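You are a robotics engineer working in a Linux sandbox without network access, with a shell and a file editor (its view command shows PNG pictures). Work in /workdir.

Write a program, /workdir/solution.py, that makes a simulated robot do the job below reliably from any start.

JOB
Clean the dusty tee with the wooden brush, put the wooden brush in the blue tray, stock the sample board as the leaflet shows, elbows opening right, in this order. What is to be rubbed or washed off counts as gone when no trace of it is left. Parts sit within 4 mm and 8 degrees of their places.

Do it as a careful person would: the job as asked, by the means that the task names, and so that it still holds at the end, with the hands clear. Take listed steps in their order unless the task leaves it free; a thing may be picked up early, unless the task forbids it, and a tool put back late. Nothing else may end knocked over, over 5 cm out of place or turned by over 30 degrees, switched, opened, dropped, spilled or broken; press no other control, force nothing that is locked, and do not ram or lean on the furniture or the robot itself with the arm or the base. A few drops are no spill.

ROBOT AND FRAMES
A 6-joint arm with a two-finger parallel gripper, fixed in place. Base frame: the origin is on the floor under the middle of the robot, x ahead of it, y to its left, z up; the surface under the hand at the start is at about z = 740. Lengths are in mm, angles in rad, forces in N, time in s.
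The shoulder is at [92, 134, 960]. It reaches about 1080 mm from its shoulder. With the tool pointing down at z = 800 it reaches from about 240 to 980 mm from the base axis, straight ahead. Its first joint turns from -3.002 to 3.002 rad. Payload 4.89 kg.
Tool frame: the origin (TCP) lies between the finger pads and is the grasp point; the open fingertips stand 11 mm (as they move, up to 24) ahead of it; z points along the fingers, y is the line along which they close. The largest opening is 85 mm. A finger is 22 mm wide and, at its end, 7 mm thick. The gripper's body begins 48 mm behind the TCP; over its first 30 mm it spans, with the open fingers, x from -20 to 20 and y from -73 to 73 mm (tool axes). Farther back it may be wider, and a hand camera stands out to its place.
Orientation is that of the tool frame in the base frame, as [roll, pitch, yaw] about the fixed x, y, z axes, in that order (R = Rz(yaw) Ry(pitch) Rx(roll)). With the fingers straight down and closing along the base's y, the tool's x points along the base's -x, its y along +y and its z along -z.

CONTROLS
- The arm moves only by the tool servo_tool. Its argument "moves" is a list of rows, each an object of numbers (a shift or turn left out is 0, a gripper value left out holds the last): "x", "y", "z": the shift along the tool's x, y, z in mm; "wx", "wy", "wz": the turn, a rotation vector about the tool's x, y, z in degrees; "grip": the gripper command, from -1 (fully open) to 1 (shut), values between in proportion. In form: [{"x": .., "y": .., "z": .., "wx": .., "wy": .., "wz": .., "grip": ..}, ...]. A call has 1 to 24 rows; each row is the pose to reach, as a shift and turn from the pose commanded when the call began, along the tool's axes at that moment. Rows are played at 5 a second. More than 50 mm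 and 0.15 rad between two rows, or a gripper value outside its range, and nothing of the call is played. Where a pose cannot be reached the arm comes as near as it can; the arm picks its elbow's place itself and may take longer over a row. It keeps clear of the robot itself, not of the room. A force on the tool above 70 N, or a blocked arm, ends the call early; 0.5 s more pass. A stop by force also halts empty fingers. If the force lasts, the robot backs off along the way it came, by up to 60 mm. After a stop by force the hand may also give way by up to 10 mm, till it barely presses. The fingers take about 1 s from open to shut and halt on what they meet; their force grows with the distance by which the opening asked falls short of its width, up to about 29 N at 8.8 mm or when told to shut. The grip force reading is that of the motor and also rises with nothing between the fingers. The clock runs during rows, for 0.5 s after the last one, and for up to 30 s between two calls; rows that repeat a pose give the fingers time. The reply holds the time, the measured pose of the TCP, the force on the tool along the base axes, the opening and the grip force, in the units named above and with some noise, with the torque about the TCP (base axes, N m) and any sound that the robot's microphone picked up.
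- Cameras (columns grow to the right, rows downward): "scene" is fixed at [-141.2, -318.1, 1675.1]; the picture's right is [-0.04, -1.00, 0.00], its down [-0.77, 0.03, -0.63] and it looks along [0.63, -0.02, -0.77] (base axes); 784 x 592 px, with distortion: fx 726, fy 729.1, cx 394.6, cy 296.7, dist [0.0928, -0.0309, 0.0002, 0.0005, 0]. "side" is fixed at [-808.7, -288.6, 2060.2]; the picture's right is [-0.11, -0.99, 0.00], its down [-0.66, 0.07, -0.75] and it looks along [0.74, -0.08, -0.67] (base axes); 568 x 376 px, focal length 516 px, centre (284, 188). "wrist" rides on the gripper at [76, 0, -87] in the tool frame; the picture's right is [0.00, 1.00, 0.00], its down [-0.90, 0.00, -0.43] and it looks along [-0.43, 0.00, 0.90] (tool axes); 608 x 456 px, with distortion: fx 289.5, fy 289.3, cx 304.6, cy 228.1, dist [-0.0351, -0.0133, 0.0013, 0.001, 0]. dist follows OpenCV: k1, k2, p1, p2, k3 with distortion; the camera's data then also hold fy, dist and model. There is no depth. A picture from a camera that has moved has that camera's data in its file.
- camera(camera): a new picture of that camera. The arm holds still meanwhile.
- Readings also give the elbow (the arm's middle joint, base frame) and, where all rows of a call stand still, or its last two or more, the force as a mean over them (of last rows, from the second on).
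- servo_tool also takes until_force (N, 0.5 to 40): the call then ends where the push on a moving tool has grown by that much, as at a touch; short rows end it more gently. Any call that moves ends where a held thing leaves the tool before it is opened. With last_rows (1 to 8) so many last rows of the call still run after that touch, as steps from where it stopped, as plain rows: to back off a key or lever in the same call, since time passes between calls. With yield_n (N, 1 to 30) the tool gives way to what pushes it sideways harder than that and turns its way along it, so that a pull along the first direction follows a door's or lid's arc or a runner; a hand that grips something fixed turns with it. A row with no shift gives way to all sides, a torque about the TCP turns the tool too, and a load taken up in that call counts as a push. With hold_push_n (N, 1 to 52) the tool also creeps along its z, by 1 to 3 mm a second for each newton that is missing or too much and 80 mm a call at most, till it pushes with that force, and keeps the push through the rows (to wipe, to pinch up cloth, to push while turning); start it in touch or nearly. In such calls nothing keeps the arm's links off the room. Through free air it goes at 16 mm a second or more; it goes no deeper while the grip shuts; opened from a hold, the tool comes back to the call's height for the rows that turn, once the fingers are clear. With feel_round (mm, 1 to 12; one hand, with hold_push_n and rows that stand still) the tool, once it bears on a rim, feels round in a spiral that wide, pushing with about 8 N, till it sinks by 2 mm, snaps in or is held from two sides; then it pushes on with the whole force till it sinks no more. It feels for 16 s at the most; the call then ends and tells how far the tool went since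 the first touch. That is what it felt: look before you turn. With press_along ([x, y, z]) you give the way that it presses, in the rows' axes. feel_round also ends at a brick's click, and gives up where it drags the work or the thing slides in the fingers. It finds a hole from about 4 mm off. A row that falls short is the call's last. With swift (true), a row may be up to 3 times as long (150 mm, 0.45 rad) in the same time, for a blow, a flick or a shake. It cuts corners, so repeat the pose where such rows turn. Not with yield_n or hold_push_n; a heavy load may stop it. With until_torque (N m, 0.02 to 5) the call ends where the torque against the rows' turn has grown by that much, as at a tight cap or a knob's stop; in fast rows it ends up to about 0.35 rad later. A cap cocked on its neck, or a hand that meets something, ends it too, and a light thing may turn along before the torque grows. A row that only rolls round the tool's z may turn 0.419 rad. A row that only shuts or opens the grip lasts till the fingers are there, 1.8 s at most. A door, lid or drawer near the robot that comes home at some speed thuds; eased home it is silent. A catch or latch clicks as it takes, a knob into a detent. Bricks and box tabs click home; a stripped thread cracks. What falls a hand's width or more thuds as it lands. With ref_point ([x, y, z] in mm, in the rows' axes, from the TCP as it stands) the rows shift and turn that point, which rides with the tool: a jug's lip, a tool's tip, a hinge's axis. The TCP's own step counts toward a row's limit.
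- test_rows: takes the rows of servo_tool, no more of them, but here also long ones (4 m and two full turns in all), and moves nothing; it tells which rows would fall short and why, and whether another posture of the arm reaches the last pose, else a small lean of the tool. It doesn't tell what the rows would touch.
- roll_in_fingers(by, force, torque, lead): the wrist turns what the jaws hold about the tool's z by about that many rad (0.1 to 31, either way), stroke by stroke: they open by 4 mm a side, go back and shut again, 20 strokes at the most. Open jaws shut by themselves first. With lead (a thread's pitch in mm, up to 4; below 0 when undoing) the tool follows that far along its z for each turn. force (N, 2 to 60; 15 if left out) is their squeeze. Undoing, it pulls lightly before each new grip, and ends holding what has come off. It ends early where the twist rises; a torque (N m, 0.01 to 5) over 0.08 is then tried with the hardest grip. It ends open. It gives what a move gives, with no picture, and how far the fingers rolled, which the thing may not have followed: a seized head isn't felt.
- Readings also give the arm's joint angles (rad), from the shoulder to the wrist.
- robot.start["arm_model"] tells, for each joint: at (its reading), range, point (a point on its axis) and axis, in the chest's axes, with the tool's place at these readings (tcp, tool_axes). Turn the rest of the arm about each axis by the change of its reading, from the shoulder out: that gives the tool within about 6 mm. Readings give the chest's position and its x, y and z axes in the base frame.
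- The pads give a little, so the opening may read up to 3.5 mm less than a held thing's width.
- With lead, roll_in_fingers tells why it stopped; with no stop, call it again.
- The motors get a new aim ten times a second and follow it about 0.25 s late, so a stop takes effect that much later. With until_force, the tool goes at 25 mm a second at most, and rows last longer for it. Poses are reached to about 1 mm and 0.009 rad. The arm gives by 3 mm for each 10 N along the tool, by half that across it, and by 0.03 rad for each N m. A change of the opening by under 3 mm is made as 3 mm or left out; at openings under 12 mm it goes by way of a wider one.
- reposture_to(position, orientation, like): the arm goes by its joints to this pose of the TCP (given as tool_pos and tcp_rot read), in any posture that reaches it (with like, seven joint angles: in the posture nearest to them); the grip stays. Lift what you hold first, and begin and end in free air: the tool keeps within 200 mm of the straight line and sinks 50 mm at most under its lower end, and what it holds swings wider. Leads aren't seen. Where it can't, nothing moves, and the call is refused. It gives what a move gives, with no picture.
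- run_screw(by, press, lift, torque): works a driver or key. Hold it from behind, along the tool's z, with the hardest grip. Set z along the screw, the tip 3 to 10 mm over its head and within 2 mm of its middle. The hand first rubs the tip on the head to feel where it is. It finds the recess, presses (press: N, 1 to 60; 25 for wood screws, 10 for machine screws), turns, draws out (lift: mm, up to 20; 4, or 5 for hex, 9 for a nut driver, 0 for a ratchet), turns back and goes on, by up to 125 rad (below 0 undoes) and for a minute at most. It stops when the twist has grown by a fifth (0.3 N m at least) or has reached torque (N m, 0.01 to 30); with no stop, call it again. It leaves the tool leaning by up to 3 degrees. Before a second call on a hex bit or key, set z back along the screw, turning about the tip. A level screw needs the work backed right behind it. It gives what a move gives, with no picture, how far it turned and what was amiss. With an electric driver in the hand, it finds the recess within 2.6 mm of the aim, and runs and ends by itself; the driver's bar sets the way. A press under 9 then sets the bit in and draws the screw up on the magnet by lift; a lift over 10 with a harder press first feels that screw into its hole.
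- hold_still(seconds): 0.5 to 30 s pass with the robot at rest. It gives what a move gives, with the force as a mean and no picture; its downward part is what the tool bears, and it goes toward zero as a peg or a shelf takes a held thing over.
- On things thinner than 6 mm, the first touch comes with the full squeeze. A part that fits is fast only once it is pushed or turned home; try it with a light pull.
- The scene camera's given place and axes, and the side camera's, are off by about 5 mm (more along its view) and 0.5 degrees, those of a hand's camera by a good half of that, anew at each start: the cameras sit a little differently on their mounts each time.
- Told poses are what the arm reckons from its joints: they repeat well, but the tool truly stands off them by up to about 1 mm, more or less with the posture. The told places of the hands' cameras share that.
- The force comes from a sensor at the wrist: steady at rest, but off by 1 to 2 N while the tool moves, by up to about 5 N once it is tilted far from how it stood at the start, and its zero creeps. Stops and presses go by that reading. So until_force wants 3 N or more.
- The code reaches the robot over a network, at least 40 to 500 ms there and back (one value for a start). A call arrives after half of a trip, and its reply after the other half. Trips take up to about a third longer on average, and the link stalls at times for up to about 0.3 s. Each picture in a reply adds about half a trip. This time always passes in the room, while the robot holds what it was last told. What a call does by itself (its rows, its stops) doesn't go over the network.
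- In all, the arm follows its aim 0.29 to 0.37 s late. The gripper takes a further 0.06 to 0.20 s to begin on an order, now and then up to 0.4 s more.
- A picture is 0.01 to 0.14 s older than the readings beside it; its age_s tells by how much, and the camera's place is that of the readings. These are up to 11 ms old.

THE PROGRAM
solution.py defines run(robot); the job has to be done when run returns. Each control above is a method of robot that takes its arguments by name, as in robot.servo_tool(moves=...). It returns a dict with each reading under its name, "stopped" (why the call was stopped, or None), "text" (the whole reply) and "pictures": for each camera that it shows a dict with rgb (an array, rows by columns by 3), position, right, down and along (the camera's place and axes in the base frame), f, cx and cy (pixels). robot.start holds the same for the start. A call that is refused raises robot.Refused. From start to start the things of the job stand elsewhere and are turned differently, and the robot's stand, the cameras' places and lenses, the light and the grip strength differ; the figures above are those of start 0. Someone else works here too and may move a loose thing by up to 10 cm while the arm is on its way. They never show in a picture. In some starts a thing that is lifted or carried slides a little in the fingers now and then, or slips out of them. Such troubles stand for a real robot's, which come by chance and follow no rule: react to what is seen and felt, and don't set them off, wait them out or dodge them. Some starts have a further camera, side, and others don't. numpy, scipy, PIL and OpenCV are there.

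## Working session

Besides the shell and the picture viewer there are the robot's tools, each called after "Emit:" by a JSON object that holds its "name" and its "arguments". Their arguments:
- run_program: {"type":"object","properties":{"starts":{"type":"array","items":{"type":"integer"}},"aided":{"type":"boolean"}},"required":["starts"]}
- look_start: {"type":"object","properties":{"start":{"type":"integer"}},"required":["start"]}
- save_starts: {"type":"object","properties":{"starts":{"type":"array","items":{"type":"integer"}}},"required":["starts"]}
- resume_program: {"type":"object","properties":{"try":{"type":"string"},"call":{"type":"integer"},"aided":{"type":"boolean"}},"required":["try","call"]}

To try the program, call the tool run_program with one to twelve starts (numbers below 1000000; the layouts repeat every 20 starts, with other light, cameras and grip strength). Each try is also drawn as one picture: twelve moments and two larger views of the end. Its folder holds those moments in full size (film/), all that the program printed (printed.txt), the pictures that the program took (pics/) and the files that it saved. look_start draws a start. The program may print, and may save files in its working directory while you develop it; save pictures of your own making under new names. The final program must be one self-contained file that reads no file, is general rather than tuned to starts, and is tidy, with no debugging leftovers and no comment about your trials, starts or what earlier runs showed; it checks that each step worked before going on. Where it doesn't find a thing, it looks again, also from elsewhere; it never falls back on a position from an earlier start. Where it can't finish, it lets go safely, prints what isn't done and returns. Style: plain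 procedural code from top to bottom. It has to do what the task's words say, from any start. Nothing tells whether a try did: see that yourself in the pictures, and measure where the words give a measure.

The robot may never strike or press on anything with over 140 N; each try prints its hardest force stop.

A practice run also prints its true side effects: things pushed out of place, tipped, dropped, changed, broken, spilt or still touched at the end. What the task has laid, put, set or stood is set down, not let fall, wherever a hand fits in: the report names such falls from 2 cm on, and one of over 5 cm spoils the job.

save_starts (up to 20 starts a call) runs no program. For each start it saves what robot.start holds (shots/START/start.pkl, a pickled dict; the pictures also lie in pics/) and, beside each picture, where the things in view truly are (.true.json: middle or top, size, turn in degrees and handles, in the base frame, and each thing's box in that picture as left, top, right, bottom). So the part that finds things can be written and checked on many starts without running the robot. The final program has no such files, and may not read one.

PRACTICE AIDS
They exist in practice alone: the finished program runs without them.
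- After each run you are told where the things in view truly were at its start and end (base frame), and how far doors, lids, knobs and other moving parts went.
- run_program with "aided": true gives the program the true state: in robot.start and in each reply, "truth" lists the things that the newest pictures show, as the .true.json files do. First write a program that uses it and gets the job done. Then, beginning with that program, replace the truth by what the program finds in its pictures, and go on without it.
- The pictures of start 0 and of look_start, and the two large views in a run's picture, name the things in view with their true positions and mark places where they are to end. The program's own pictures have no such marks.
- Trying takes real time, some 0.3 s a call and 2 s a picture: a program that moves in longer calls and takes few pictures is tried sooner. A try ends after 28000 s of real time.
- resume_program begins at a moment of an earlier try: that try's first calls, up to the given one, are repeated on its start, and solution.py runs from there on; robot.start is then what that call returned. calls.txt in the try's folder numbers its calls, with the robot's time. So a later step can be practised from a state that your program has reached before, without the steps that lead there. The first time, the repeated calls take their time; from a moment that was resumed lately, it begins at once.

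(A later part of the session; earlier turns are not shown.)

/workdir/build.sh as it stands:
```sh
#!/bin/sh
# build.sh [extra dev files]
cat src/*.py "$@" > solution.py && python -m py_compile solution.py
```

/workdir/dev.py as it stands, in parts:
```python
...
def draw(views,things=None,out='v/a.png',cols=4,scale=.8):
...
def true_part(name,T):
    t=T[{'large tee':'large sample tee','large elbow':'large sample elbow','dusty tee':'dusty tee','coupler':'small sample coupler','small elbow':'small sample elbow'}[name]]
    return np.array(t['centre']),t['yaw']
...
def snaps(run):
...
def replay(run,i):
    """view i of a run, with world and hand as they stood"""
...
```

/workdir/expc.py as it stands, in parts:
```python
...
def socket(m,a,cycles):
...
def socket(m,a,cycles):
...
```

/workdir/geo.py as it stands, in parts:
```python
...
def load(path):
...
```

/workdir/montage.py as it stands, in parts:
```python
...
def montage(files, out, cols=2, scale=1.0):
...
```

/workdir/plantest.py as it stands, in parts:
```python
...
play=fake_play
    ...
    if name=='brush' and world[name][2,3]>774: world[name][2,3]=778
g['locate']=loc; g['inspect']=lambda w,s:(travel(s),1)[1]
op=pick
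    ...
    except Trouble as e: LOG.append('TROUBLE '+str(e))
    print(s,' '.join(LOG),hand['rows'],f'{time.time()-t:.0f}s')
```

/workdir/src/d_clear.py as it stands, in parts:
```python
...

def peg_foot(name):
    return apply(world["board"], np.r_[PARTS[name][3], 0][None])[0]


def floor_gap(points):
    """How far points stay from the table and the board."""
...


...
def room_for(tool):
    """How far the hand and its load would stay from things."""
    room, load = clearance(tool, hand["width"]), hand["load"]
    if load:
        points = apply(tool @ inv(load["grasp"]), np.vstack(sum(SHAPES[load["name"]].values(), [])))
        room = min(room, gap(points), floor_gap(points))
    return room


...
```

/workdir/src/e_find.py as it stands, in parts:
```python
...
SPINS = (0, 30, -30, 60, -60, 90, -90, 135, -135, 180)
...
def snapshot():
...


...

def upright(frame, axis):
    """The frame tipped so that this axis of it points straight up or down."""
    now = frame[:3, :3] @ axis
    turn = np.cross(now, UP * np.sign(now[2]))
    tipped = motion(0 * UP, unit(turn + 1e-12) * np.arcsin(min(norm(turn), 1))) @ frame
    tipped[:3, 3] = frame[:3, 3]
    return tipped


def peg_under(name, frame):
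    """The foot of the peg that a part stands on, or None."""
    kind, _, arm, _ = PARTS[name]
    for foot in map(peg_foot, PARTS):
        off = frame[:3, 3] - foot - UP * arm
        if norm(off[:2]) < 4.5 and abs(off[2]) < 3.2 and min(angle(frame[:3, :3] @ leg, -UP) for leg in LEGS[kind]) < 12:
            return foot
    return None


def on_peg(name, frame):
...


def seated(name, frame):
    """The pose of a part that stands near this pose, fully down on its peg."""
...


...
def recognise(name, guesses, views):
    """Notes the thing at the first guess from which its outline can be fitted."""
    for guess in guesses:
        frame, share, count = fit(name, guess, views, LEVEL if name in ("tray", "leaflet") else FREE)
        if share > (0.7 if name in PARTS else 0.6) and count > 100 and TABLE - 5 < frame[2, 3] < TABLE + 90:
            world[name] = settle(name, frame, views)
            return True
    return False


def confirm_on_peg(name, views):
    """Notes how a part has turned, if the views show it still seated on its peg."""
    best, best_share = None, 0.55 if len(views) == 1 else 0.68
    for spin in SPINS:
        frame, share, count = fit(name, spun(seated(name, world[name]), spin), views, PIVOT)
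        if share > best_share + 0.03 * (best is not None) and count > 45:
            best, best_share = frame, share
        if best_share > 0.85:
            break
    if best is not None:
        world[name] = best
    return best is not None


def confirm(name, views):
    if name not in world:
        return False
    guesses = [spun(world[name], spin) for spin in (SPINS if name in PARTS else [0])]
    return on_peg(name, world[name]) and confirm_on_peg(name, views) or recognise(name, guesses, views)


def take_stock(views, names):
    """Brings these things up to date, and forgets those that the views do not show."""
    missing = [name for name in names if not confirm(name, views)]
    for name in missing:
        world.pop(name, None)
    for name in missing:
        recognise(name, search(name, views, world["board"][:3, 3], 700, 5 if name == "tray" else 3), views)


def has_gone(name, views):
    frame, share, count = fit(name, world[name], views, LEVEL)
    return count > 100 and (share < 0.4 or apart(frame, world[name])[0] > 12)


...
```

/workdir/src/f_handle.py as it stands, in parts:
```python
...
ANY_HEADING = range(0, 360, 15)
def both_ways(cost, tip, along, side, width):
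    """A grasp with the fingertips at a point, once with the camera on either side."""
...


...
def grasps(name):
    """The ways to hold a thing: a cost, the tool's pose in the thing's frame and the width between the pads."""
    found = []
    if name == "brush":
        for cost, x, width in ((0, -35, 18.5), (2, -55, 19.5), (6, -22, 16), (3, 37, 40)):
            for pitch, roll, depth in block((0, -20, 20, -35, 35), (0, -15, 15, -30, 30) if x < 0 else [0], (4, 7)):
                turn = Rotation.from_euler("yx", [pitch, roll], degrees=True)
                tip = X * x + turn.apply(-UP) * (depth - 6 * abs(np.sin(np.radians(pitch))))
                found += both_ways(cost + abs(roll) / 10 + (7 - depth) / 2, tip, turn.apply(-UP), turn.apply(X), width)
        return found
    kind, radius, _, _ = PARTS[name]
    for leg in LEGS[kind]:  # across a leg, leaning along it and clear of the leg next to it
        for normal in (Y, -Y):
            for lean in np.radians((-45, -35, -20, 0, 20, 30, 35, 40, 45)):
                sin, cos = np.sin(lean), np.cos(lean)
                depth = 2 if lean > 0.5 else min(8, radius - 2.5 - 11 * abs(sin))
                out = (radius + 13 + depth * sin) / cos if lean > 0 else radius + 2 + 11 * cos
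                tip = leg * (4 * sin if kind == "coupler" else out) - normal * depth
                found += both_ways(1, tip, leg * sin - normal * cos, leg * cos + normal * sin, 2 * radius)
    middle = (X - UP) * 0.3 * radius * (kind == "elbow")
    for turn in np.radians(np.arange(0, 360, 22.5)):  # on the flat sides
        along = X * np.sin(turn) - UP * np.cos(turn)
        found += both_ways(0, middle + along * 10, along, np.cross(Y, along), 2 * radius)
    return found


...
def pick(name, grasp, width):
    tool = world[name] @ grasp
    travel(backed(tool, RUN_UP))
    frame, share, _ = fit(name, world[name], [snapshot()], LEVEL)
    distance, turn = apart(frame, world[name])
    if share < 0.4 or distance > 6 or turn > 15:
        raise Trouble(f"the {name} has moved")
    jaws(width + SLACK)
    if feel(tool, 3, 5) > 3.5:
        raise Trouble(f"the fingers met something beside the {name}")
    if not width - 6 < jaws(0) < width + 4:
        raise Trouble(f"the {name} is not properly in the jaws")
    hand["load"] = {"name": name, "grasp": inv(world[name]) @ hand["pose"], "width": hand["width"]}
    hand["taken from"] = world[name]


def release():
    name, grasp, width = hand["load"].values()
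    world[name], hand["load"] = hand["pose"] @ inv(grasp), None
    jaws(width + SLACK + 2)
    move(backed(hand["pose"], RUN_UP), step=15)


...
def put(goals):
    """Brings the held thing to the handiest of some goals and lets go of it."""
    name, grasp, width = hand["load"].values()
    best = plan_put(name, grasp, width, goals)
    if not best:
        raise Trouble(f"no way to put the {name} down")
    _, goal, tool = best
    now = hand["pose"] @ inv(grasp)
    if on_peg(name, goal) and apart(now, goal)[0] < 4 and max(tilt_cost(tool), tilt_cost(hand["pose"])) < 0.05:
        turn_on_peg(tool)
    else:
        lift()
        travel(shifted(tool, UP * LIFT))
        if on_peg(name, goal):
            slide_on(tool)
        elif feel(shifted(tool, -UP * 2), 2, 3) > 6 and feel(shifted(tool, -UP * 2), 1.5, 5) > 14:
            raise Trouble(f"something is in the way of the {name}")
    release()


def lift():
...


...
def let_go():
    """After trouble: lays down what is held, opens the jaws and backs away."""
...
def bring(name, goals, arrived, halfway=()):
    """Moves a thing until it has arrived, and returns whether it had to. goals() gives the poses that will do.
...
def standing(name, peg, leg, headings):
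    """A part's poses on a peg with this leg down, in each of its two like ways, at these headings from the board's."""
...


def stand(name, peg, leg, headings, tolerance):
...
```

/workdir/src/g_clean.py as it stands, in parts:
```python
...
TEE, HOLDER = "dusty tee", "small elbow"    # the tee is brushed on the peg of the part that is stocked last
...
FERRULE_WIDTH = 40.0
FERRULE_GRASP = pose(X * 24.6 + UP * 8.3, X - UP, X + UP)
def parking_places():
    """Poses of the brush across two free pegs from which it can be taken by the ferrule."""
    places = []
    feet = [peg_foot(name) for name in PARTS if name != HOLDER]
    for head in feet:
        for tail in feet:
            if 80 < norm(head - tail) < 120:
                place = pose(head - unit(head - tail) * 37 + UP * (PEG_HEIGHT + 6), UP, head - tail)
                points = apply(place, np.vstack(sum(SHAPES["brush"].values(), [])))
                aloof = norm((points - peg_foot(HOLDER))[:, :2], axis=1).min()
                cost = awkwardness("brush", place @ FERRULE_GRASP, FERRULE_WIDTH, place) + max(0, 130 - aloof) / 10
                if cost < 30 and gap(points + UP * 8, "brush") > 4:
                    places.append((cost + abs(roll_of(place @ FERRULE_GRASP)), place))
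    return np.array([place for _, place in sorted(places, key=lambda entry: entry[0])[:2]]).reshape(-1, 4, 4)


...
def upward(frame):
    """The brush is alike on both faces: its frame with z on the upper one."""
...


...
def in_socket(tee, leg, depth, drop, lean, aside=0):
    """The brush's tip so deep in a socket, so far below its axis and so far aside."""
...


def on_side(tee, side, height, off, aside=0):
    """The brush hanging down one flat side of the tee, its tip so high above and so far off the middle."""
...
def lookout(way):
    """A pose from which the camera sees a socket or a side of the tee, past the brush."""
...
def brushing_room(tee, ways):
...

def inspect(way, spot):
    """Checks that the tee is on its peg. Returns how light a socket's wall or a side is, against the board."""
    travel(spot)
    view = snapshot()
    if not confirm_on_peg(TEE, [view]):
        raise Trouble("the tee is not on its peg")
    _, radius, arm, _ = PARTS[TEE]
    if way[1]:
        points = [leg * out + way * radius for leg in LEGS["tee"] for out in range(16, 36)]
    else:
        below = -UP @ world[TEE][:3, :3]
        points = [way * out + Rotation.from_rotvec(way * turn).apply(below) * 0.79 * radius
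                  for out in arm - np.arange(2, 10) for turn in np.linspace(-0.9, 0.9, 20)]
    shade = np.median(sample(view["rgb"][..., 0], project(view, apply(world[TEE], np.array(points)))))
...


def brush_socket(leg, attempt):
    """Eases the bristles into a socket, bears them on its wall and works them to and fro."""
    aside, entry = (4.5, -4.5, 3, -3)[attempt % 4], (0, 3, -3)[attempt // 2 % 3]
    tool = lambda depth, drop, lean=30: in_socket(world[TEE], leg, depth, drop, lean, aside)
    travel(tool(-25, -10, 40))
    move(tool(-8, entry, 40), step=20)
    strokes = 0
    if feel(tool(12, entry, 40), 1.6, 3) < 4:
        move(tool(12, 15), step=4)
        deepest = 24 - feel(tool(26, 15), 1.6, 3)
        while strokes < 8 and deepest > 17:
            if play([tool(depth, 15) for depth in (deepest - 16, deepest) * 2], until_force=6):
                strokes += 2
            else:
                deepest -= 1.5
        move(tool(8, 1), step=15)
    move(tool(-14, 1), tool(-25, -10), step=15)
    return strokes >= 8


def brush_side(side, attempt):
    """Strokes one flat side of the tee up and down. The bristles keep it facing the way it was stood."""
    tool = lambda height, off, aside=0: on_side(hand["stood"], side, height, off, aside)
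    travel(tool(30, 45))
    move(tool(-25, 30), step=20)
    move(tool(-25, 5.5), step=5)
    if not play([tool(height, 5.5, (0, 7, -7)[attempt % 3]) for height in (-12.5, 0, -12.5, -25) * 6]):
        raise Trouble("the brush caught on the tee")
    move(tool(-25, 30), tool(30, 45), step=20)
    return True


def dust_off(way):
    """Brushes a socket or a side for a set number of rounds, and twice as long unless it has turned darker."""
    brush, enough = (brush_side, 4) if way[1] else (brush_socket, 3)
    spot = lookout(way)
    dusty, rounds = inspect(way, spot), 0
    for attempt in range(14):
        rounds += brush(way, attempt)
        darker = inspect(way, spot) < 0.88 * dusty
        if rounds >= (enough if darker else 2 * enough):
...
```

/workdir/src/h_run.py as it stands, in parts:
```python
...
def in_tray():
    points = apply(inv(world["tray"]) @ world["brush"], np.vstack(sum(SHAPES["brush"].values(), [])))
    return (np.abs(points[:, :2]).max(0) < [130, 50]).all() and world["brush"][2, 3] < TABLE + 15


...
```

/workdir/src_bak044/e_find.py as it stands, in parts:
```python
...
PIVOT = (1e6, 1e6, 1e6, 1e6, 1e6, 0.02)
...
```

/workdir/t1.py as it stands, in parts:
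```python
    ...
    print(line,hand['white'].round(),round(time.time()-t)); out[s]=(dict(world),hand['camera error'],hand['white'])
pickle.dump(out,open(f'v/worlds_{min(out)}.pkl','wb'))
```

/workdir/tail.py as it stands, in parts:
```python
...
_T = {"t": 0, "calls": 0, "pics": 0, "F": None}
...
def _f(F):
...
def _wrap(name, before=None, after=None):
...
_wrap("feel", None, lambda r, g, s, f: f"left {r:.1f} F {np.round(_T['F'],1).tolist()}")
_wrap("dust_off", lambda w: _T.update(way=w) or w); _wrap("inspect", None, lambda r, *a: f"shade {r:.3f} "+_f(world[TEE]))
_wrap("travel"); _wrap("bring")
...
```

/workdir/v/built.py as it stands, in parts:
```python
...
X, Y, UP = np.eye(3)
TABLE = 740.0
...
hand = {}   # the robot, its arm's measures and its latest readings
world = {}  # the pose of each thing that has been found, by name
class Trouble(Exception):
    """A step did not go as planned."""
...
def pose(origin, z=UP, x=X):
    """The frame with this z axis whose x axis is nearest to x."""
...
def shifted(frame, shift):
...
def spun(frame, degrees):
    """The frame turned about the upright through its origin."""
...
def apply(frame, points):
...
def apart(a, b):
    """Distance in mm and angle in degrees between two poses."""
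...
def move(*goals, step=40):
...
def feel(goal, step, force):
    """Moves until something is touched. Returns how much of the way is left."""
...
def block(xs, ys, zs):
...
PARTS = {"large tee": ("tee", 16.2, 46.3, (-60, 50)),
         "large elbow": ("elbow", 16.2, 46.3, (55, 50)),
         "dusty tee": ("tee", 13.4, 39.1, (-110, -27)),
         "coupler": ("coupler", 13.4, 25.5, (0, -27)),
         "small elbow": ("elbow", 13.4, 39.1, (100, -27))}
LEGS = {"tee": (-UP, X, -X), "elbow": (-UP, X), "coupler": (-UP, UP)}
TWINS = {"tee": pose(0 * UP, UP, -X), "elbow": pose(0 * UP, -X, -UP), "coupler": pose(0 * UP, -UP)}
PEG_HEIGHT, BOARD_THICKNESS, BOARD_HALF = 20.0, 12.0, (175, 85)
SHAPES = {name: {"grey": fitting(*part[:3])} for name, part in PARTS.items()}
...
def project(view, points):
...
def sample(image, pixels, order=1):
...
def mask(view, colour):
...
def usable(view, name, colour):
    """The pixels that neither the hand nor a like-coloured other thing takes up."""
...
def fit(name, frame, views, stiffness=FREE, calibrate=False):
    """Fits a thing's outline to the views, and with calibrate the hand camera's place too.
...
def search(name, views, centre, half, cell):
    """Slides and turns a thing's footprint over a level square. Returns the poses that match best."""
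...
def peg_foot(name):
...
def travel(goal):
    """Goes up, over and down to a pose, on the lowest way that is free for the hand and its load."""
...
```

```bash
cd /workdir && cat > /tmp/p.py <<'E'
def sub(f,a,b):
    s=open(f).read(); assert s.count(a)==1,(f,a,s.count(a)); open(f,'w').write(s.replace(a,b))
def between(f,a,b,new):
    s=open(f).read(); i=s.index(a); j=s.index(b,i) if b else len(s); open(f,'w').write(s[:i]+new+s[j:])
e,f,g='src/e_find.py','src/f_handle.py','src/g_clean.py'
between(e,'def confirm_on_peg','def confirm(name','''def confirm_on_peg(name, views):
    """Notes how a part has turned, if the views show it still seated on its peg."""
    before, fits = seated(name, world[name]), []
    for spin in SPINS:
        frame, share, count = fit(name, spun(before, spin), views, PIVOT)
        if share > (0.55 if len(views) == 1 else 0.68) and count > 45:
            fits.append((share - abs(spin) / 2000, frame))
            if share > 0.85:
                break
    if fits:
        frame = max(fits, key=lambda entry: entry[0])[1]
        world[name] = min(frame, frame @ TWINS[PARTS[name][0]], key=lambda twin: apart(twin, before)[1])
    return bool(fits)


''')
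between(f,'''        for cost, x, width in ((0, -35''','''        return found''','''        for cost, x, width in ((0, 37, 40), (1.5, -35, 17.5), (3, -55, 19.5), (7, -22, 15)):
            rolls = (0, -15, 15, -30, 30) if x < 0 else (0, -10, 10)
            for pitch, roll, depth in block((0, -20, 20, -35, 35), rolls, (4, 7, 11, 15) if x < 0 else (4, 7, 11)):
                turn = Rotation.from_euler("yx", [pitch, roll], degrees=True)
                tip = X * x + turn.apply(-UP) * (depth - 6 * abs(np.sin(np.radians(pitch))))
                shallow = max(0, 13 - depth - 4 * (x > 0)) ** 2 / 14
                found += both_ways(cost + abs(roll) / 10 + shallow, tip, turn.apply(-UP), turn.apply(X), width)
''')
sub(f,'''    if feel(tool, 3, 5) > 3.5:
        raise Trouble(f"the fingers met something beside the {name}")
''','''    feel(tool, 3, 5)
    reached = inv(world[name]) @ hand["pose"]
    if min(max(apart(reached, other)) for other in [grasp] + [entry[1] for entry in grasps(name)]) > 3:
        raise Trouble(f"the fingers met something beside the {name}")
''')
sub(f,'''feel(shifted(tool, -UP * 2), 2, 3) > 6 and feel(shifted(tool, -UP * 2), 1.5, 5) > 14:''','''feel(shifted(tool, -UP * 2), 2, 3) > (18 if name == "brush" else 12):''')
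between(g,'def inspect(','def brush_socket','''def shade_of(way, view):
    """How light a side or the wall of a socket is, against the board. Dust makes it lighter."""
    _, radius, arm, _ = PARTS[TEE]
    if way[1]:
        points = [leg * out + way * radius for leg in LEGS["tee"] for out in range(16, 36)]
    else:
        below = -UP @ world[TEE][:3, :3]
        points = [way * out + Rotation.from_rotvec(way * turn).apply(below) * 0.79 * radius
                  for out in arm - np.arange(2, 10) for turn in np.linspace(-0.9, 0.9, 20)]
    shade = np.median(sample(view["rgb"][..., 0], project(view, apply(world[TEE], np.array(points)))))
    return shade / np.median(view["rgb"][..., 1][mask(view, "green") > 0])


def ferrule_middle(view):
    """Where along the held brush the picture shows the ferrule: the colourless stretch between wood and bristles."""
    along = np.arange(15, 75, 0.25)
    strip = project(view, apply(world["brush"], block(along, (-8, -4, 0, 4, 8), [6])))
    red, _, blue = [sample(view["rgb"][..., k], strip).reshape(-1, 5).mean(1) / hand["white"][k] for k in range(3)]
    colourless = along[blue > 0.78 * red]
    if not 60 < len(colourless) < 140:
        raise Trouble("the brush is not held by its ferrule")
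    return np.median(colourless)


def inspect(spot):
    """Takes a picture from a lookout, and checks that the tee stands and the brush sits as they should."""
    travel(spot)
    view = snapshot()
    if not confirm_on_peg(TEE, [view]) or apart(world[TEE], hand["stood"])[1] > 25:
        raise Trouble("the tee has moved on its peg")
    middle = ferrule_middle(view)
    if abs(middle - hand["load"].setdefault("ferrule", middle)) > 2:
        raise Trouble("the brush has slid in the fingers")
    return view


''')
between(g,'def brush_socket',None,'''def brush_socket(leg, attempt):
    """Eases the bristles into a socket, bears them on its wall and works them to and fro."""
    aside, entry = (4.5, -4.5, 3, -3)[attempt % 4], (0, 3, -3)[attempt // 2 % 3]
    tool = lambda depth, drop, lean=30: in_socket(world[TEE], leg, depth, drop, lean, aside)
    travel(tool(-25, -10, 40))
    move(tool(-8, entry, 40), step=20)
    strokes = 0
    if feel(tool(12, entry, 40), 1.6, 3) < 4:
        move(tool(12, 15), step=4)
        deepest = 24 - feel(tool(26, 15), 1.6, 3)
        while strokes < 8 and deepest > 17:
            if play([tool(depth, 15) for depth in (deepest - 16, deepest) * 2], until_force=6):
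                strokes += 2
            else:
                deepest -= 1.5
        move(tool(8, 1), step=15)
    move(tool(-14, 1), tool(-25, -10), step=15)
    if strokes < 8:
        raise Trouble("the bristles do not get into a socket")


def brush_side(side, attempt):
    """Strokes one flat side of the tee up and down. The bristles keep it facing the way it was stood."""
    tool = lambda height, off, aside=0: on_side(hand["stood"], side, height, off, aside)
    travel(tool(30, 45))
    move(tool(-25, 30), step=20)
    move(tool(-25, 5.5), step=5)
    if not play([tool(height, 5.5, (0, 7, -7)[attempt % 3]) for height in (-12.5, 0, -12.5, -25) * 6]):
        raise Trouble("the brush caught on the tee")
    move(tool(-25, 30), tool(30, 45), step=20)


def dust_off(job):
    """Brushes a socket or a side for a set number of rounds, and twice as long unless it has turned darker."""
    way = job["way"]
    brush, enough = (brush_side, 4) if way[1] else (brush_socket, 3)
    spot = lookout(way)
    while True:
        shade = shade_of(way, inspect(spot))
        if job["rounds"] >= (enough if shade < 0.88 * job.setdefault("dusty", shade) else 2 * enough):
            return
        job["tries"] += 1
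        brush(way, job["tries"] - 1)
        job["rounds"] += 1


def brush_tee(down, ways):
    """Stands the tee on this leg, brushes the sockets and sides that face these ways and lays the brush back.

    After any trouble the brush is taken anew. A tee that has been moved may have swapped ends, and is begun again.
    """
    rooms = {turn: min(brushing_room(standing(TEE, HOLDER, down, [turn + off])[0], ways) for off in (-8, 8))
             for turn in ANY_HEADING}
    jobs = None
    for _ in range(20):
        bring("brush", parking_places, parked)
        stand(TEE, HOLDER, down, [turn for turn in rooms if rooms[turn] >= min(15, max(rooms.values()))], 8)
        if jobs is None or apart(world[TEE], hand["stood"])[1] > 25:
            jobs = [{"way": way, "rounds": 0, "tries": 0} for way in ways]
        hand["stood"], world["brush"] = world[TEE], upward(world["brush"])
        try:
            pick("brush", FERRULE_GRASP, FERRULE_WIDTH)
            lift()
            while jobs:
                dust_off(jobs[0])
                jobs.pop(0)
            return put(hand["taken from"][None])
        except Trouble as error:
            trouble = error
            let_go()
            if not jobs:
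                return
    raise trouble


def clean_tee():
    brush_tee(X, [-UP])
    brush_tee(-UP, [Y, -Y, X, -X])
''')
s=open(f).read()
s=s.replace('''    name, grasp, width = hand["load"].values()
    world[name], hand''','''    name, grasp, width = held()
    world[name], hand''').replace('name, grasp, width = hand["load"].values()','name, grasp, width = held()').replace('''def release():''','''def held():
    return hand["load"]["name"], hand["load"]["grasp"], hand["load"]["width"]


def release():''')
open(f,'w').write(s)
sub('tail.py','''_wrap("dust_off", lambda w: _T.update(way=w) or w); _wrap("inspect", None, lambda r, *a: f"shade {r:.3f} "+_f(world[TEE]))''','''_wrap("dust_off", lambda j: _T.update(way=j["way"]) or j); _wrap("inspect", None, lambda r, *a: _f(world[TEE])); _wrap("shade_of", None, lambda r, *a: f"{r:.3f}"); _wrap("ferrule_middle", None, lambda r, *a: f"{r:.1f}")''')
sub('plantest.py',"(travel(s),1)[1]","(travel(s),1)[1]; g['shade_of']=lambda *a:1")
sub('plantest.py',"lambda w,s:","lambda s:")
E
python /tmp/p.py; grep -n "rooms" src/g_clean.py
```

```text
166:    rooms = {turn: min(brushing_room(standing(TEE, HOLDER, down, [turn + off])[0], ways) for off in (-8, 8))
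171:        stand(TEE, HOLDER, down, [turn for turn in rooms if rooms[turn] >= min(15, max(rooms.values()))], 8)
```

```bash
cd /workdir && cat > /tmp/q.py <<'E'
exec(open('/tmp/p.py').read().split("e,f,g=")[0]); e,f,g='src/e_find.py','src/f_handle.py','src/g_clean.py'
sub(e,'''def upright(frame, axis):''','''def on_leg(name, foot, leg):
    """A part standing at a point with this leg down, and its other legs along the board."""
    return pose(foot + UP * PARTS[name][2], UP, world["board"][:3, 0]) @ inv(pose(0 * UP, -leg, X if leg[2] else -UP))


def upright(frame, axis):''')
sub(e,'''    for name in missing:
        recognise(name, search(name, views, world["board"][:3, 3], 700, 5 if name == "tray" else 3), views)
''','''    for name in missing:
        guesses = search(name, views, world["board"][:3, 3], 700, 5 if name == "tray" else 3)
        if not recognise(name, guesses, views) and name in PARTS:
            recognise(name, standing_guesses(name, guesses), views)
''')
sub(e,'''def take_stock(''','''def standing_guesses(name, guesses):
    """Poses of a part that stands on a socket, at the pegs near some guesses or at the guesses themselves."""
    spots = [guess[:3, 3] * [1, 1, 0] + UP * (TABLE + BOARD_THICKNESS / 2) for guess in guesses[:2]]
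    feet = [foot for foot in map(peg_foot, PARTS) if min(norm(foot - spot) for spot in spots) < 45]
    legs, turns = {"tee": ((-UP, X), 8), "elbow": ((-UP,), 8), "coupler": ((-UP,), 1)}[PARTS[name][0]]
    return [spun(on_leg(name, foot, leg), 45 * turn) for foot in feet + spots for leg in legs for turn in range(turns)]


def take_stock(''')
sub(f,'''    kind, _, arm, _ = PARTS[name]
    frame = pose(peg_foot(peg) + UP * arm, UP, world["board"][:3, 0]) @ inv(pose(0 * UP, -leg, X if leg[2] else -UP))
    return np.array([spun(frame, turn) @ twin for turn in headings for twin in (np.eye(4), TWINS[kind])]).reshape(-1, 4, 4)''','''    frame, twins = on_leg(name, peg_foot(peg), leg), (np.eye(4), TWINS[PARTS[name][0]])
    return np.array([spun(frame, turn) @ twin for turn in headings for twin in twins]).reshape(-1, 4, 4)''')
E
python /tmp/q.py; cat > t17.py <<'E'
from dev import *
for run in sys.argv[1:]:
    S=snaps(run); n=len(S); idx=list(range(n-15,n,2)); vs=[replay(run,i) for i in idx]; W=dict(world); line=run[-7:]
    for name in PARTS:
        world.clear(); world.update(W); world.pop(name); t=time.time(); take_stock(vs,[name])
        line+=f" | {name[:7]} "+("LOST" if name not in world else f"{min(norm(apart(world[name]@T,W[name])[:1 if name=='coupler' else 2]) for T in (np.eye(4),TWINS[PARTS[name][0]])):.1f}")+f" {time.time()-t:.0f}s"
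    print(line)
E
(python t17.py 045_start0 045_start7 & python t17.py 045_start11 045_start12; wait)
```

```text
_start0 | large t 0.3 1s | large e 0.1 1s | dusty t 163.2 1s | coupler 73.2 1s | small e 117.5 1s
_start7 | large t 43.5 1s | large e 0.1 1s | dusty t 151.9 1s | coupler 90.1 1s | small e 141.4 1s
start11 | large t 38.4 1s | large e 0.3 1s | dusty t 53.0 1s | coupler LOST 1s | small e 0.1 1s
start12 | large t 0.0 1s | large e 0.1 1s | dusty t 151.6 1s | coupler 82.7 1s | small e 152.6 1s
```

```bash
cd /workdir && (python plantest.py 0 1 2 3 4 5 6 7 8 9 > /tmp/a.txt & python plantest.py 10 11 12 13 14 15 16 17 18 19 > /tmp/b.txt; wait; cat /tmp/a.txt /tmp/b.txt | awk '{print $1,$2,$9, /TROUBLE|!!/ ? "BAD" : ""}' | tr '\n' ';'); sed -i "s/v\/worlds_{min(out)}.pkl/v\/worldsB_{min(out)}.pkl/" t1.py; (python t1.py 0 1 2 3 4 5 6 7 8 9 > /tmp/a.txt & python t1.py 10 11 12 13 14 15 16 17 18 19 > /tmp/b.txt; wait; cat /tmp/a.txt /tmp/b.txt | sed 's/\[[0-9. ]*\] [0-9]*$//; s/leaf [^|]*//')
```

```text
0 brush:16a0>0a0 brush:0a0>0a3 ;1 brush:2a0>0a0 brush:0a0>0a0 ;2 brush:12a0>0a0 brush:0a0>0a3 ;3 brush:10a0>0a0 brush:0a0>0a3 ;4 brush:26a0>20a0 brush:0a0>0a3 ;5 brush:38a3>35a9 brush:0a0>0a3 ;6 brush:2a0>10a1 brush:0a0>0a3 ;7 brush:6a0>0a0 brush:0a0>0a3 ;8 brush:6a0>0a0 brush:0a0>0a3 ;9 brush:8a0>0a0 brush:0a0>0a0 ;10 brush:8a0>20a0 brush:0a0>0a3 ;11 brush:12a0>0a0 brush:0a0>0a0 ;12 brush:1a0>0a0 brush:0a0>0a0 ;13 brush:11a13>30a0 brush:0a0>0a3 ;14 brush:9a8>10a0 brush:0a0>0a3 ;15 brush:3a0>0a0 brush:0a0>0a3 ;16 brush:3a0>0a0 brush:0a0>0a3 ;17 brush:17a0>20a0 brush:0a0>0a3 ;18 brush:2a0>0a0 brush:0a0>0a3 ;19 brush:7a0>0a0 brush:0a0>0a3 ;0 |tray 1.6|brush 1 16/21| 0.4 1.8 1.0 0.7 1.4 
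1 |tray 0.5|brush 1 2/1| 4.1* 0.8 1.1 1.4 1.3 
2 |tray 2.0|brush 1 12/11| 2.1 1.6 1.2 0.8 0.6 
3 |tray 1.0|brush 3 10/10| 0.8 2.0* 1.3 0.6 0.6 
4 |tray 0.9|brush 1 10/7| 1.7 1.4 1.3 1.1 1.1 
5 |tray 0.9|brush 1 24/31| 1.2 0.6 0.9 0.8 1.6 
6 |tray 1.9|brush 1 10/9| 1.9 1.7 2.3 1.7 1.4 
7 |tray 0.9|brush 2 6/6| 0.7 1.5 1.4 0.8 1.3 
8 |tray 0.2|brush 1 6/8| 0.2 1.2 0.8 0.7 0.9 
9 |tray 0.6|brush 1 8/14| 1.6 1.1 0.6 0.7 1.1 
10 |tray 0.2|brush 2 12/11| 0.7 1.6 1.5 1.2 1.8 
11 |tray 0.8|brush 1 12/7| 1.8 1.1 0.5 0.7 0.8 
12 |tray 2.3|brush 1 1/0| 1.0 0.9 0.9 1.4 1.0 
13 |tray 0.9|brush 3 39/37| 0.7 1.6 0.5 1.1 1.6 
14 |tray 1.2|brush 1 2/3| 1.0 1.4 1.2 1.0 1.4 
15 |tray 1.7|brush 1 3/1| 0.4 0.3 0.7 0.8 1.5 
16 |tray 0.9|brush 1 3/2| 0.9 1.7 2.2 1.1 2.7 
17 |tray 0.8|brush 1 5/3| 0.9 1.3 1.5 1.2 0.9 
18 |tray 1.5|brush 1 2/1| 1.9 1.8 1.5 1.2 1.8 
19 |tray 0.2|brush 1 7/3| 1.9 1.2 1.3 0.5 1.5 
```

```bash
cd /workdir && cat > t18.py <<'E'
from dev import *
for run in sys.argv[1:]:
    S=snaps(run); n=len(S); idx=list(range(n-15,n,2)); vs=[replay(run,i) for i in idx]; W=dict(world)
    for name in ('large tee',TEE,'coupler','small elbow'):
        world.clear(); world.update(W); world.pop(name); G=search(name,vs,W['board'][:3,3],700,3); line=f"{run[-3:]} {name[:7]}"
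        for g in G[:2]:
            F,sh,c=fit(name,g,vs); line+=f" | g{norm((g-W[name])[:2,3]):.0f} -> {apart(F,W[name])[0]:.0f}mm z{F[2,3]:.0f} up{F[2,:3].round(1)} {sh:.2f} n{c}"
        print(line)
E
python t18.py 045_start0 045_start11
```

```text
rt0 large t | g10 -> 0mm z798 up[ 0.  -0.8  0.6] 0.68 n894 | g120 -> 141mm z737 up[ 0.5 -0.7 -0.5] 0.40 n376
rt0 dusty t | g20 -> 42mm z754 up[-0.1 -1.   0. ] 0.11 n487 | g115 -> 122mm z751 up[ 0.  -1.  -0.3] 0.80 n361
rt0 coupler | g13 -> 18mm z767 up[ 0.4 -0.9  0.2] 0.20 n328 | g63 -> 74mm z751 up[-0. -1. -0.] 0.92 n280
rt0 small e | g31 -> 45mm z758 up[-0.3 -0.9 -0.3] 0.22 n353 | g5 -> 17mm z775 up[ 0.5 -0.9  0. ] 0.48 n371
t11 large t | g18 -> 1mm z799 up[-0.  -0.6  0.8] 0.73 n910 | g113 -> 128mm z757 up[ 0.1 -0.9  0.4] 0.43 n346
t11 dusty t | g6 -> 1mm z792 up[ 0.  -0.8  0.6] 0.82 n577 | g115 -> 122mm z750 up[ 0.  -1.  -0.1] 0.86 n345
t11 coupler | g108 -> 104mm z758 up[-0.  -1.   0.2] 0.52 n75 | g118 -> 109mm z774 up[-0. -1.  0.] 0.65 n23
t11 small e | g31 -> 49mm z753 up[-0.2 -0.9 -0.4] 0.24 n299 | g7 -> 21mm z771 up[ 0.4 -0.9 -0. ] 0.46 n306
```

```bash
cd /workdir && cat > t19.py <<'E'
from dev import *
run='045_start0'
S=snaps(run); n=len(S); idx=list(range(n-15,n,2)); vs=[replay(run,i) for i in idx]; W=dict(world); T={}
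for name in (TEE,'coupler'):
    world.clear(); world.update(W); world.pop(name); G=search(name,vs,W['board'][:3,3],700,3); T[name]=fit(name,G[1],vs)[0]
ims=draw([vs[1],vs[4]],T,None)
ims+=[cv2.cvtColor((mask(v,'grey')*120+usable(v,'coupler','grey')*100).astype(np.uint8),cv2.COLOR_GRAY2BGR) for v in (vs[1],vs[4])]
montage(ims,'v/a.png',2,.85)
E
python t19.py
```

```text
(no output)
```

View /workdir/v/a.png

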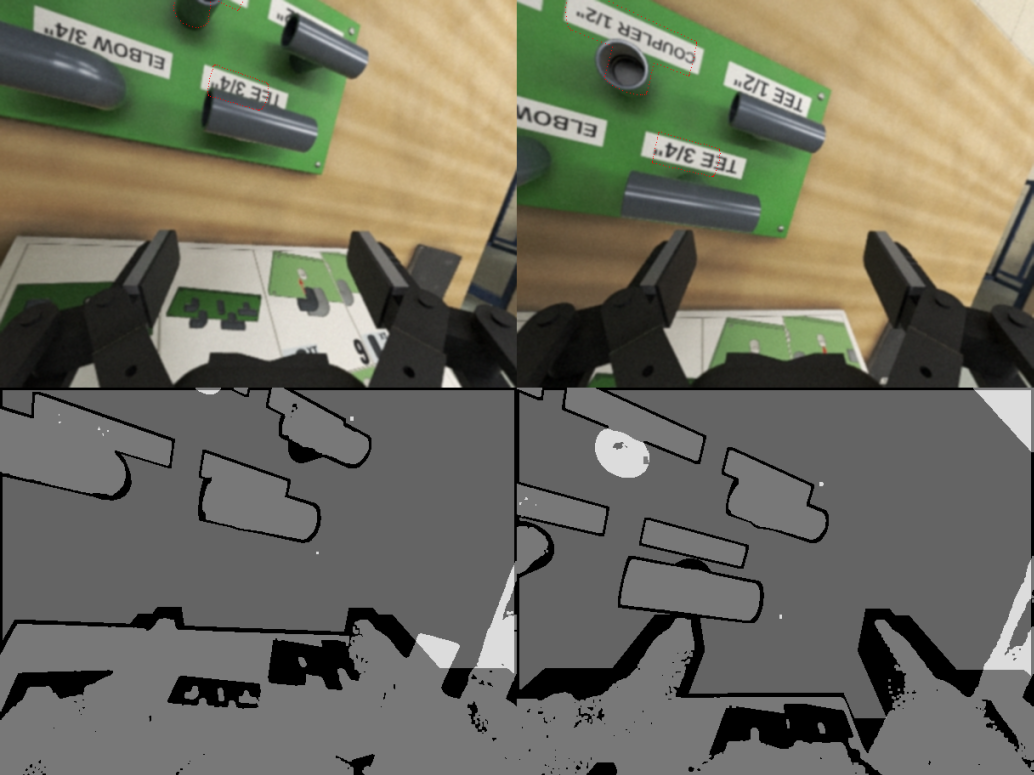

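```bash
cd /workdir && cat > /tmp/q.py <<'E'
exec(open('/tmp/p.py').read().split("e,f,g=")[0]); e,f,g='src/e_find.py','src/f_handle.py','src/g_clean.py'
between(e,'def standing_guesses','def take_stock(','''def find_on_pegs(name, views):
    """Looks for a part on those pegs whose white tops are hidden by nothing that is known."""
    taken = [peg_under(other, world[other]) for other in PARTS if other in world and on_peg(other, world[other])]
    for foot in map(peg_foot, PARTS):
        tops = [(view, project(view, foot[None] + UP * PEG_HEIGHT)) for view in views]
        white = [sample(mask(view, "light"), top, 0) for view, top in tops if sample(view["clear"], top, 0)]
        if 2 * np.sum(white) < len(white) and all(norm(foot - other) > 5 for other in taken):
            for leg in LEGS[PARTS[name][0]][:2]:
                world[name] = on_leg(name, foot, leg)
                if confirm_on_peg(name, views):
                    return True
                del world[name]
    return False


def find(name, views):
    """Looks for a thing everywhere: on the pegs, lying, or standing on a socket."""
    if name in PARTS and find_on_pegs(name, views):
        return
    guesses = search(name, views, world["board"][:3, 3], 700, 5 if name == "tray" else 3)
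    if not recognise(name, guesses, views) and name in PARTS:
        spot = guesses[0][:3, 3] * [1, 1, 0] + UP * (TABLE + BOARD_THICKNESS / 2)
        stances = [on_leg(name, spot, leg) for leg in LEGS[PARTS[name][0]][:2]]
        recognise(name, [spun(stance, spin) for stance in stances for spin in SPINS], views)


''')
between(e,'''        guesses = search(name, views, world["board"][:3, 3], 700, 5 if name == "tray" else 3)
        if not recognise(name, guesses, views) and name in PARTS:
            recognise(name, standing''','def has_gone','''        find(name, views)


''')
sub(e,'''        if share > (0.7 if name in PARTS else 0.6) and count > 100 and TABLE - 5 < frame[2, 3] < TABLE + 90:
''','''        resting = name == "leaflet" or -6 < floor_gap(points_of(name, frame)) < 30
        if share > (0.7 if name in PARTS else 0.6) and count > 100 and resting:
''')
d='src/d_clear.py'
sub(d,'''def peg_foot(''','''def points_of(name, frame):
    return apply(frame, np.vstack(sum(SHAPES[name].values(), [])))


def peg_foot(''')
sub(d,'''apply(tool @ inv(load["grasp"]), np.vstack(sum(SHAPES[load["name"]].values(), [])))''','''points_of(load["name"], tool @ inv(load["grasp"]))''')
sub(g,'''apply(place, np.vstack(sum(SHAPES["brush"].values(), [])))''','''points_of("brush", place)''')
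sub('src/h_run.py','''apply(inv(world["tray"]) @ world["brush"], np.vstack(sum(SHAPES["brush"].values(), [])))''','''points_of("brush", inv(world["tray"]) @ world["brush"])''')
E
python /tmp/q.py; (python t17.py 045_start0 045_start7 & python t17.py 045_start11 045_start12; wait); (python t1.py 0 1 2 3 4 5 6 7 8 9 > /tmp/a.txt & python t1.py 10 11 12 13 14 15 16 17 18 19 > /tmp/b.txt; wait; cat /tmp/a.txt /tmp/b.txt | sed 's/\[[0-9. ]*\]//; s/leaf [^|]*//; s/tray//; s/brush//' | tr '\n' ';')
```

```text
_start0 | large t 0.3 0s | large e 0.1 0s | dusty t 0.4 0s | coupler 0.0 0s | small e 0.3 0s
_start7 | large t 0.3 0s | large e 0.1 0s | dusty t 0.4 0s | coupler 0.0 0s | small e 0.3 0s
start11 | large t 0.1 0s | large e 0.3 0s | dusty t 0.1 0s | coupler 0.0 0s | small e 0.1 0s
start12 | large t 0.0 0s | large e 0.1 0s | dusty t 0.3 0s | coupler 0.0 0s | small e 0.1 0s
0 | 1.6| 1 16/21| 0.4 1.8 1.0 0.7 1.4  9;1 | 0.5| 1 2/1| 4.1* 0.8 1.1 1.4 1.3  9;2 | 2.0| 1 12/11| 2.1 1.6 1.2 0.8 0.6  9;3 | 1.0| 3 10/10| 0.8 2.0* 1.3 0.6 0.6 [210. 201. 173.] 11;4 | 0.9| 1 10/7| 1.7 1.4 1.3 1.1 1.1  9;5 | 0.9| 1 24/31| 1.2 0.6 0.9 0.8 1.6 [201. 206. 192.] 9;6 | 1.9| 1 10/9| 1.9 1.7 2.3 1.7 1.4  9;7 | 0.9| 2 6/6| 0.7 1.5 1.4 0.8 1.3 [214. 211. 209.] 9;8 | 0.2| 1 6/8| 0.2 1.2 0.8 0.7 0.9  8;9 | 0.6| 1 8/14| 1.6 1.1 0.6 0.7 1.1  8;10 | 0.2| 2 12/11| 0.7 1.6 1.5 1.2 1.8  9;11 | 0.8| 1 12/7| 1.8 1.1 0.5 0.7 0.8 [211. 205. 177.] 9;12 | 2.3| 1 1/0| 1.0 0.9 0.9 1.4 1.0 [204. 208. 194.] 9;13 | 0.9| 3 39/37| 0.7 1.6 0.5 1.1 1.6  10;14 | 1.2| 1 2/3| 1.0 1.4 1.2 1.0 1.4  9;15 | 1.7| 1 3/1| 0.4 0.3 0.7 0.8 1.5  9;16 | 0.9| 1 3/2| 0.9 1.7 2.2 1.1 2.7 [216. 208. 178.] 9;17 | 0.8| 1 5/3| 0.9 1.3 1.5 1.2 0.9  8;18 | 1.5| 1 2/1| 1.9 1.8 1.5 1.2 1.8  8;19 | 0.2| 1 7/3| 1.9 1.2 1.3 0.5 1.5 [223. 223. 206.]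 8;
```

```bash
cd /workdir && ./build.sh tail.py
```

```text
(no output)
```

Emit:
{"name": "run_program", "arguments": {"starts": [7,12,25,33,14,17], "aided": true}}

```text
start 7: the program ran to its end; ended at 1472 s after 657 calls; force stops 0; side effects: none; picture: runs/046_start7/film.png
truly, at the start (base frame, mm): wooden brush middle [553.0, -609.0, 755.0], turned -138.0 degrees; dusty tee middle [413.0, -347.0, 753.0], turned -51.0 degrees; sample tray top [387.0, -743.0, 744.0], turned -147.0 degrees; large sample tee middle [790.0, -187.0, 756.0], turned 71.0 degrees; large sample elbow middle [523.0, -288.0, 756.0], turned -170.0 degrees; small sample coupler middle [584.0, -231.0, 753.0], turned -40.0 degrees; small sample elbow middle [640.0, -145.0, 753.0], turned 49.0 degrees; brush rest middle [440.0, -564.0, 750.0], turned -30.0 degrees
truly, at the end (base frame, mm): wooden brush middle [393.0, -752.0, 750.0], turned -57.0 degrees; dusty tee middle [687.0, -318.0, 779.0], turned -135.0 degrees; sample tray top [387.0, -743.0, 744.0], turned -147.0 degrees; large sample tee middle [706.0, -408.0, 783.0], turned 45.0 degrees; large sample elbow middle [613.0, -500.0, 783.0], turned -134.0 degrees; small sample coupler middle [609.0, -397.0, 777.0], turned 53.0 degrees; small sample elbow middle [528.0, -477.0, 779.0], turned 36.0 degrees; brush rest middle [440.0, -564.0, 750.0], turned -30.0 degrees; sample board leaflet middle [866.0, -594.0, 873.0], turned -144.0 degrees; blue tray middle [387.0, -743.0, 750.0], turned -147.0 degrees
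TROUBLE 457 inspect the brush has slid in the fingers
TROUBLE 818 brush_socket the bristles do not get into a socket
Done: the tee is brushed, the brush is in the tray and the board is stocked.
end t 1472 calls 657 pics 160 real 753

start 12: the program ran to its end; ended at 1459 s after 721 calls; force stops 0; side effects: none; picture: runs/046_start12/film.png
truly, at the start (base frame, mm): wooden brush middle [341.0, -561.0, 765.0], turned 95.0 degrees; dusty tee middle [446.0, -419.0, 753.0], turned -131.0 degrees; sample tray top [406.0, -737.0, 744.0], turned -127.0 degrees; large sample tee middle [912.0, -294.0, 756.0], turned -82.0 degrees; large sample elbow middle [548.0, -337.0, 756.0], turned -9.0 degrees; small sample coupler middle [597.0, -265.0, 753.0], turned -59.0 degrees; small sample elbow middle [786.0, -215.0, 753.0], turned -122.0 degrees
truly, at the end (base frame, mm): wooden brush middle [415.0, -746.0, 750.0], turned -37.0 degrees; dusty tee middle [722.0, -355.0, 779.0], turned -135.0 degrees; sample tray top [406.0, -737.0, 744.0], turned -127.0 degrees; large sample tee middle [741.0, -445.0, 783.0], turned 45.0 degrees; large sample elbow middle [649.0, -537.0, 783.0], turned -134.0 degrees; small sample coupler middle [644.0, -432.0, 777.0], turned -121.0 degrees; small sample elbow middle [564.0, -512.0, 779.0], turned 37.0 degrees; brush rest middle [396.0, -548.0, 750.0], turned -21.0 degrees; sample board leaflet middle [877.0, -634.0, 873.0], turned -128.0 degrees; blue tray middle [406.0, -737.0, 750.0], turned -127.0 degrees
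TROUBLE 473 inspect the brush has slid in the fingers
TROUBLE 480 put something is in the way of the brush
TROUBLE 480 put no way to put the brush down
TROUBLE 548 travel the brush slipped
TROUBLE 986 put something is in the way of the brush
TROUBLE 990 put something is in the way of the brush
TROUBLE 990 put no way to put the brush down
Done: the tee is brushed, the brush is in the tray and the board is stocked.
end t 1459 calls 721 pics 190 real 762

start 25: the program ran to its end; ended at 1271 s after 608 calls; force stops 0; side effects: none; picture: runs/046_start25/film.png
truly, at the start (base frame, mm): wooden brush middle [416.0, -406.0, 763.0], turned 93.0 degrees; dusty tee middle [493.0, -269.0, 753.0], turned 26.0 degrees; sample tray top [379.0, -484.0, 744.0], turned -155.0 degrees; large sample tee middle [919.0, -55.0, 756.0], turned 171.0 degrees; large sample elbow middle [600.0, -203.0, 756.0], turned 114.0 degrees; small sample coupler middle [677.0, -96.0, 753.0], turned -68.0 degrees; small sample elbow middle [797.0, 4.0, 753.0], turned -80.0 degrees; blue tray middle [379.0, -484.0, 750.0], turned -155.0 degrees; brush rest middle [481.0, -427.0, 750.0], turned -55.0 degrees
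truly, at the end (base frame, mm): wooden brush middle [384.0, -495.0, 750.0], turned -66.0 degrees; dusty tee middle [757.0, -178.0, 779.0], turned 45.0 degrees; sample tray top [379.0, -484.0, 744.0], turned -155.0 degrees; large sample tee middle [777.0, -267.0, 783.0], turned 46.0 degrees; large sample elbow middle [685.0, -360.0, 783.0], turned 38.0 degrees; small sample coupler middle [679.0, -255.0, 777.0], turned -9.0 degrees; small sample elbow middle [600.0, -336.0, 779.0], turned 38.0 degrees; brush rest middle [481.0, -427.0, 750.0], turned -55.0 degrees; sample board leaflet middle [877.0, -502.0, 873.0], turned -126.0 degrees; blue tray middle [379.0, -484.0, 750.0], turned -155.0 degrees
Done: the tee is brushed, the brush is in the tray and the board is stocked.
end t 1271 calls 608 pics 150 real 659

start 33: the program ran to its end; ended at 1558 s after 686 calls; force stops 0; side effects: none; picture: runs/046_start33/film.png
truly, at the start (base frame, mm): wooden brush middle [500.0, -595.0, 755.0], turned 138.0 degrees; dusty tee middle [503.0, -349.0, 753.0], turned 66.0 degrees; sample tray top [397.0, -627.0, 744.0], turned -124.0 degrees; large sample tee middle [842.0, -34.0, 756.0], turned 0.0 degrees; large sample elbow middle [640.0, -309.0, 756.0], turned -103.0 degrees; small sample coupler middle [687.0, -174.0, 753.0], turned -58.0 degrees; small sample elbow middle [757.0, -112.0, 753.0], turned 179.0 degrees
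truly, at the end (base frame, mm): wooden brush middle [406.0, -634.0, 750.0], turned -34.0 degrees; dusty tee middle [793.0, -284.0, 779.0], turned 44.0 degrees; sample tray top [397.0, -627.0, 744.0], turned -124.0 degrees; large sample tee middle [812.0, -374.0, 783.0], turned 46.0 degrees; large sample elbow middle [720.0, -466.0, 783.0], turned 39.0 degrees; small sample coupler middle [715.0, -361.0, 777.0], turned -88.0 degrees; small sample elbow middle [634.0, -441.0, 779.0], turned 37.0 degrees; sample board leaflet middle [870.0, -659.0, 873.0], turned -143.0 degrees; brush rest middle [454.0, -525.0, 750.0], turned -24.0 degrees; blue tray middle [397.0, -627.0, 750.0], turned -124.0 degrees
TROUBLE 559 inspect the brush has slid in the fingers
TROUBLE 746 inspect the brush has slid in the fingers
TROUBLE 753 put something is in the way of the brush
TROUBLE 753 put no way to put the brush down
TROUBLE 1094 put something is in the way of the brush
Done: the tee is brushed, the brush is in the tray and the board is stocked.
end t 1558 calls 686 pics 171 real 772

start 14: the program ran to its end; ended at 1164 s after 570 calls; force stops 0; side effects: none; picture: runs/046_start14/film.png
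truly, at the start (base frame, mm): wooden brush middle [349.0, -579.0, 765.0], turned -37.0 degrees; dusty tee middle [378.0, -349.0, 753.0], turned 8.0 degrees; sample tray top [280.0, -599.0, 744.0], turned -135.0 degrees; large sample tee middle [778.0, -117.0, 756.0], turned -61.0 degrees; large sample elbow middle [471.0, -255.0, 756.0], turned 35.0 degrees; small sample coupler middle [562.0, -213.0, 753.0], turned -27.0 degrees; small sample elbow middle [574.0, -120.0, 753.0], turned -36.0 degrees; brush rest middle [370.0, -520.0, 750.0], turned -62.0 degrees
truly, at the end (base frame, mm): wooden brush middle [289.0, -608.0, 750.0], turned -41.0 degrees; dusty tee middle [651.0, -283.0, 779.0], turned 45.0 degrees; sample tray top [281.0, -599.0, 744.0], turned -135.0 degrees; large sample tee middle [671.0, -374.0, 783.0], turned 46.0 degrees; large sample elbow middle [577.0, -466.0, 783.0], turned 37.0 degrees; small sample coupler middle [573.0, -362.0, 777.0], turned -30.0 degrees; small sample elbow middle [492.0, -442.0, 779.0], turned 53.0 degrees; brush rest middle [370.0, -520.0, 750.0], turned -62.0 degrees; sample board leaflet middle [805.0, -525.0, 873.0], turned -118.0 degrees; blue tray middle [281.0, -599.0, 750.0], turned -135.0 degrees
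Done: the tee is brushed, the brush is in the tray and the board is stocked.
end t 1164 calls 570 pics 140 real 579

start 17: the program ran to its end; ended at 1520 s after 714 calls; force stops 0; side effects: none; picture: runs/046_start17/film.png
truly, at the start (base frame, mm): wooden brush middle [555.0, -516.0, 763.0], turned 3.0 degrees; dusty tee middle [501.0, -323.0, 753.0], turned -80.0 degrees; sample tray top [403.0, -605.0, 744.0], turned -141.0 degrees; large sample tee middle [830.0, -165.0, 756.0], turned 106.0 degrees; large sample elbow middle [570.0, -255.0, 756.0], turned 139.0 degrees; small sample coupler middle [618.0, -202.0, 753.0], turned -54.0 degrees; small sample elbow middle [711.0, -93.0, 753.0], turned -31.0 degrees
truly, at the end (base frame, mm): wooden brush middle [410.0, -614.0, 750.0], turned -51.0 degrees; dusty tee middle [757.0, -248.0, 779.0], turned -135.0 degrees; sample tray top [403.0, -605.0, 744.0], turned -141.0 degrees; large sample tee middle [776.0, -338.0, 783.0], turned 48.0 degrees; large sample elbow middle [685.0, -430.0, 783.0], turned -135.0 degrees; small sample coupler middle [679.0, -326.0, 777.0], turned -43.0 degrees; small sample elbow middle [599.0, -406.0, 779.0], turned 38.0 degrees; brush rest middle [498.0, -487.0, 750.0], turned -35.0 degrees; sample board leaflet middle [850.0, -659.0, 873.0], turned -134.0 degrees; blue tray middle [403.0, -605.0, 750.0], turned -141.0 degrees
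TROUBLE 356 inspect the brush has slid in the fingers
TROUBLE 652 inspect the brush has slid in the fingers
TROUBLE 666 put something is in the way of the brush
TROUBLE 666 put no way to put the brush down
TROUBLE 849 inspect the brush has slid in the fingers
Done: the tee is brushed, the brush is in the tray and the board is stocked.
end t 1520 calls 714 pics 182 real 787
```

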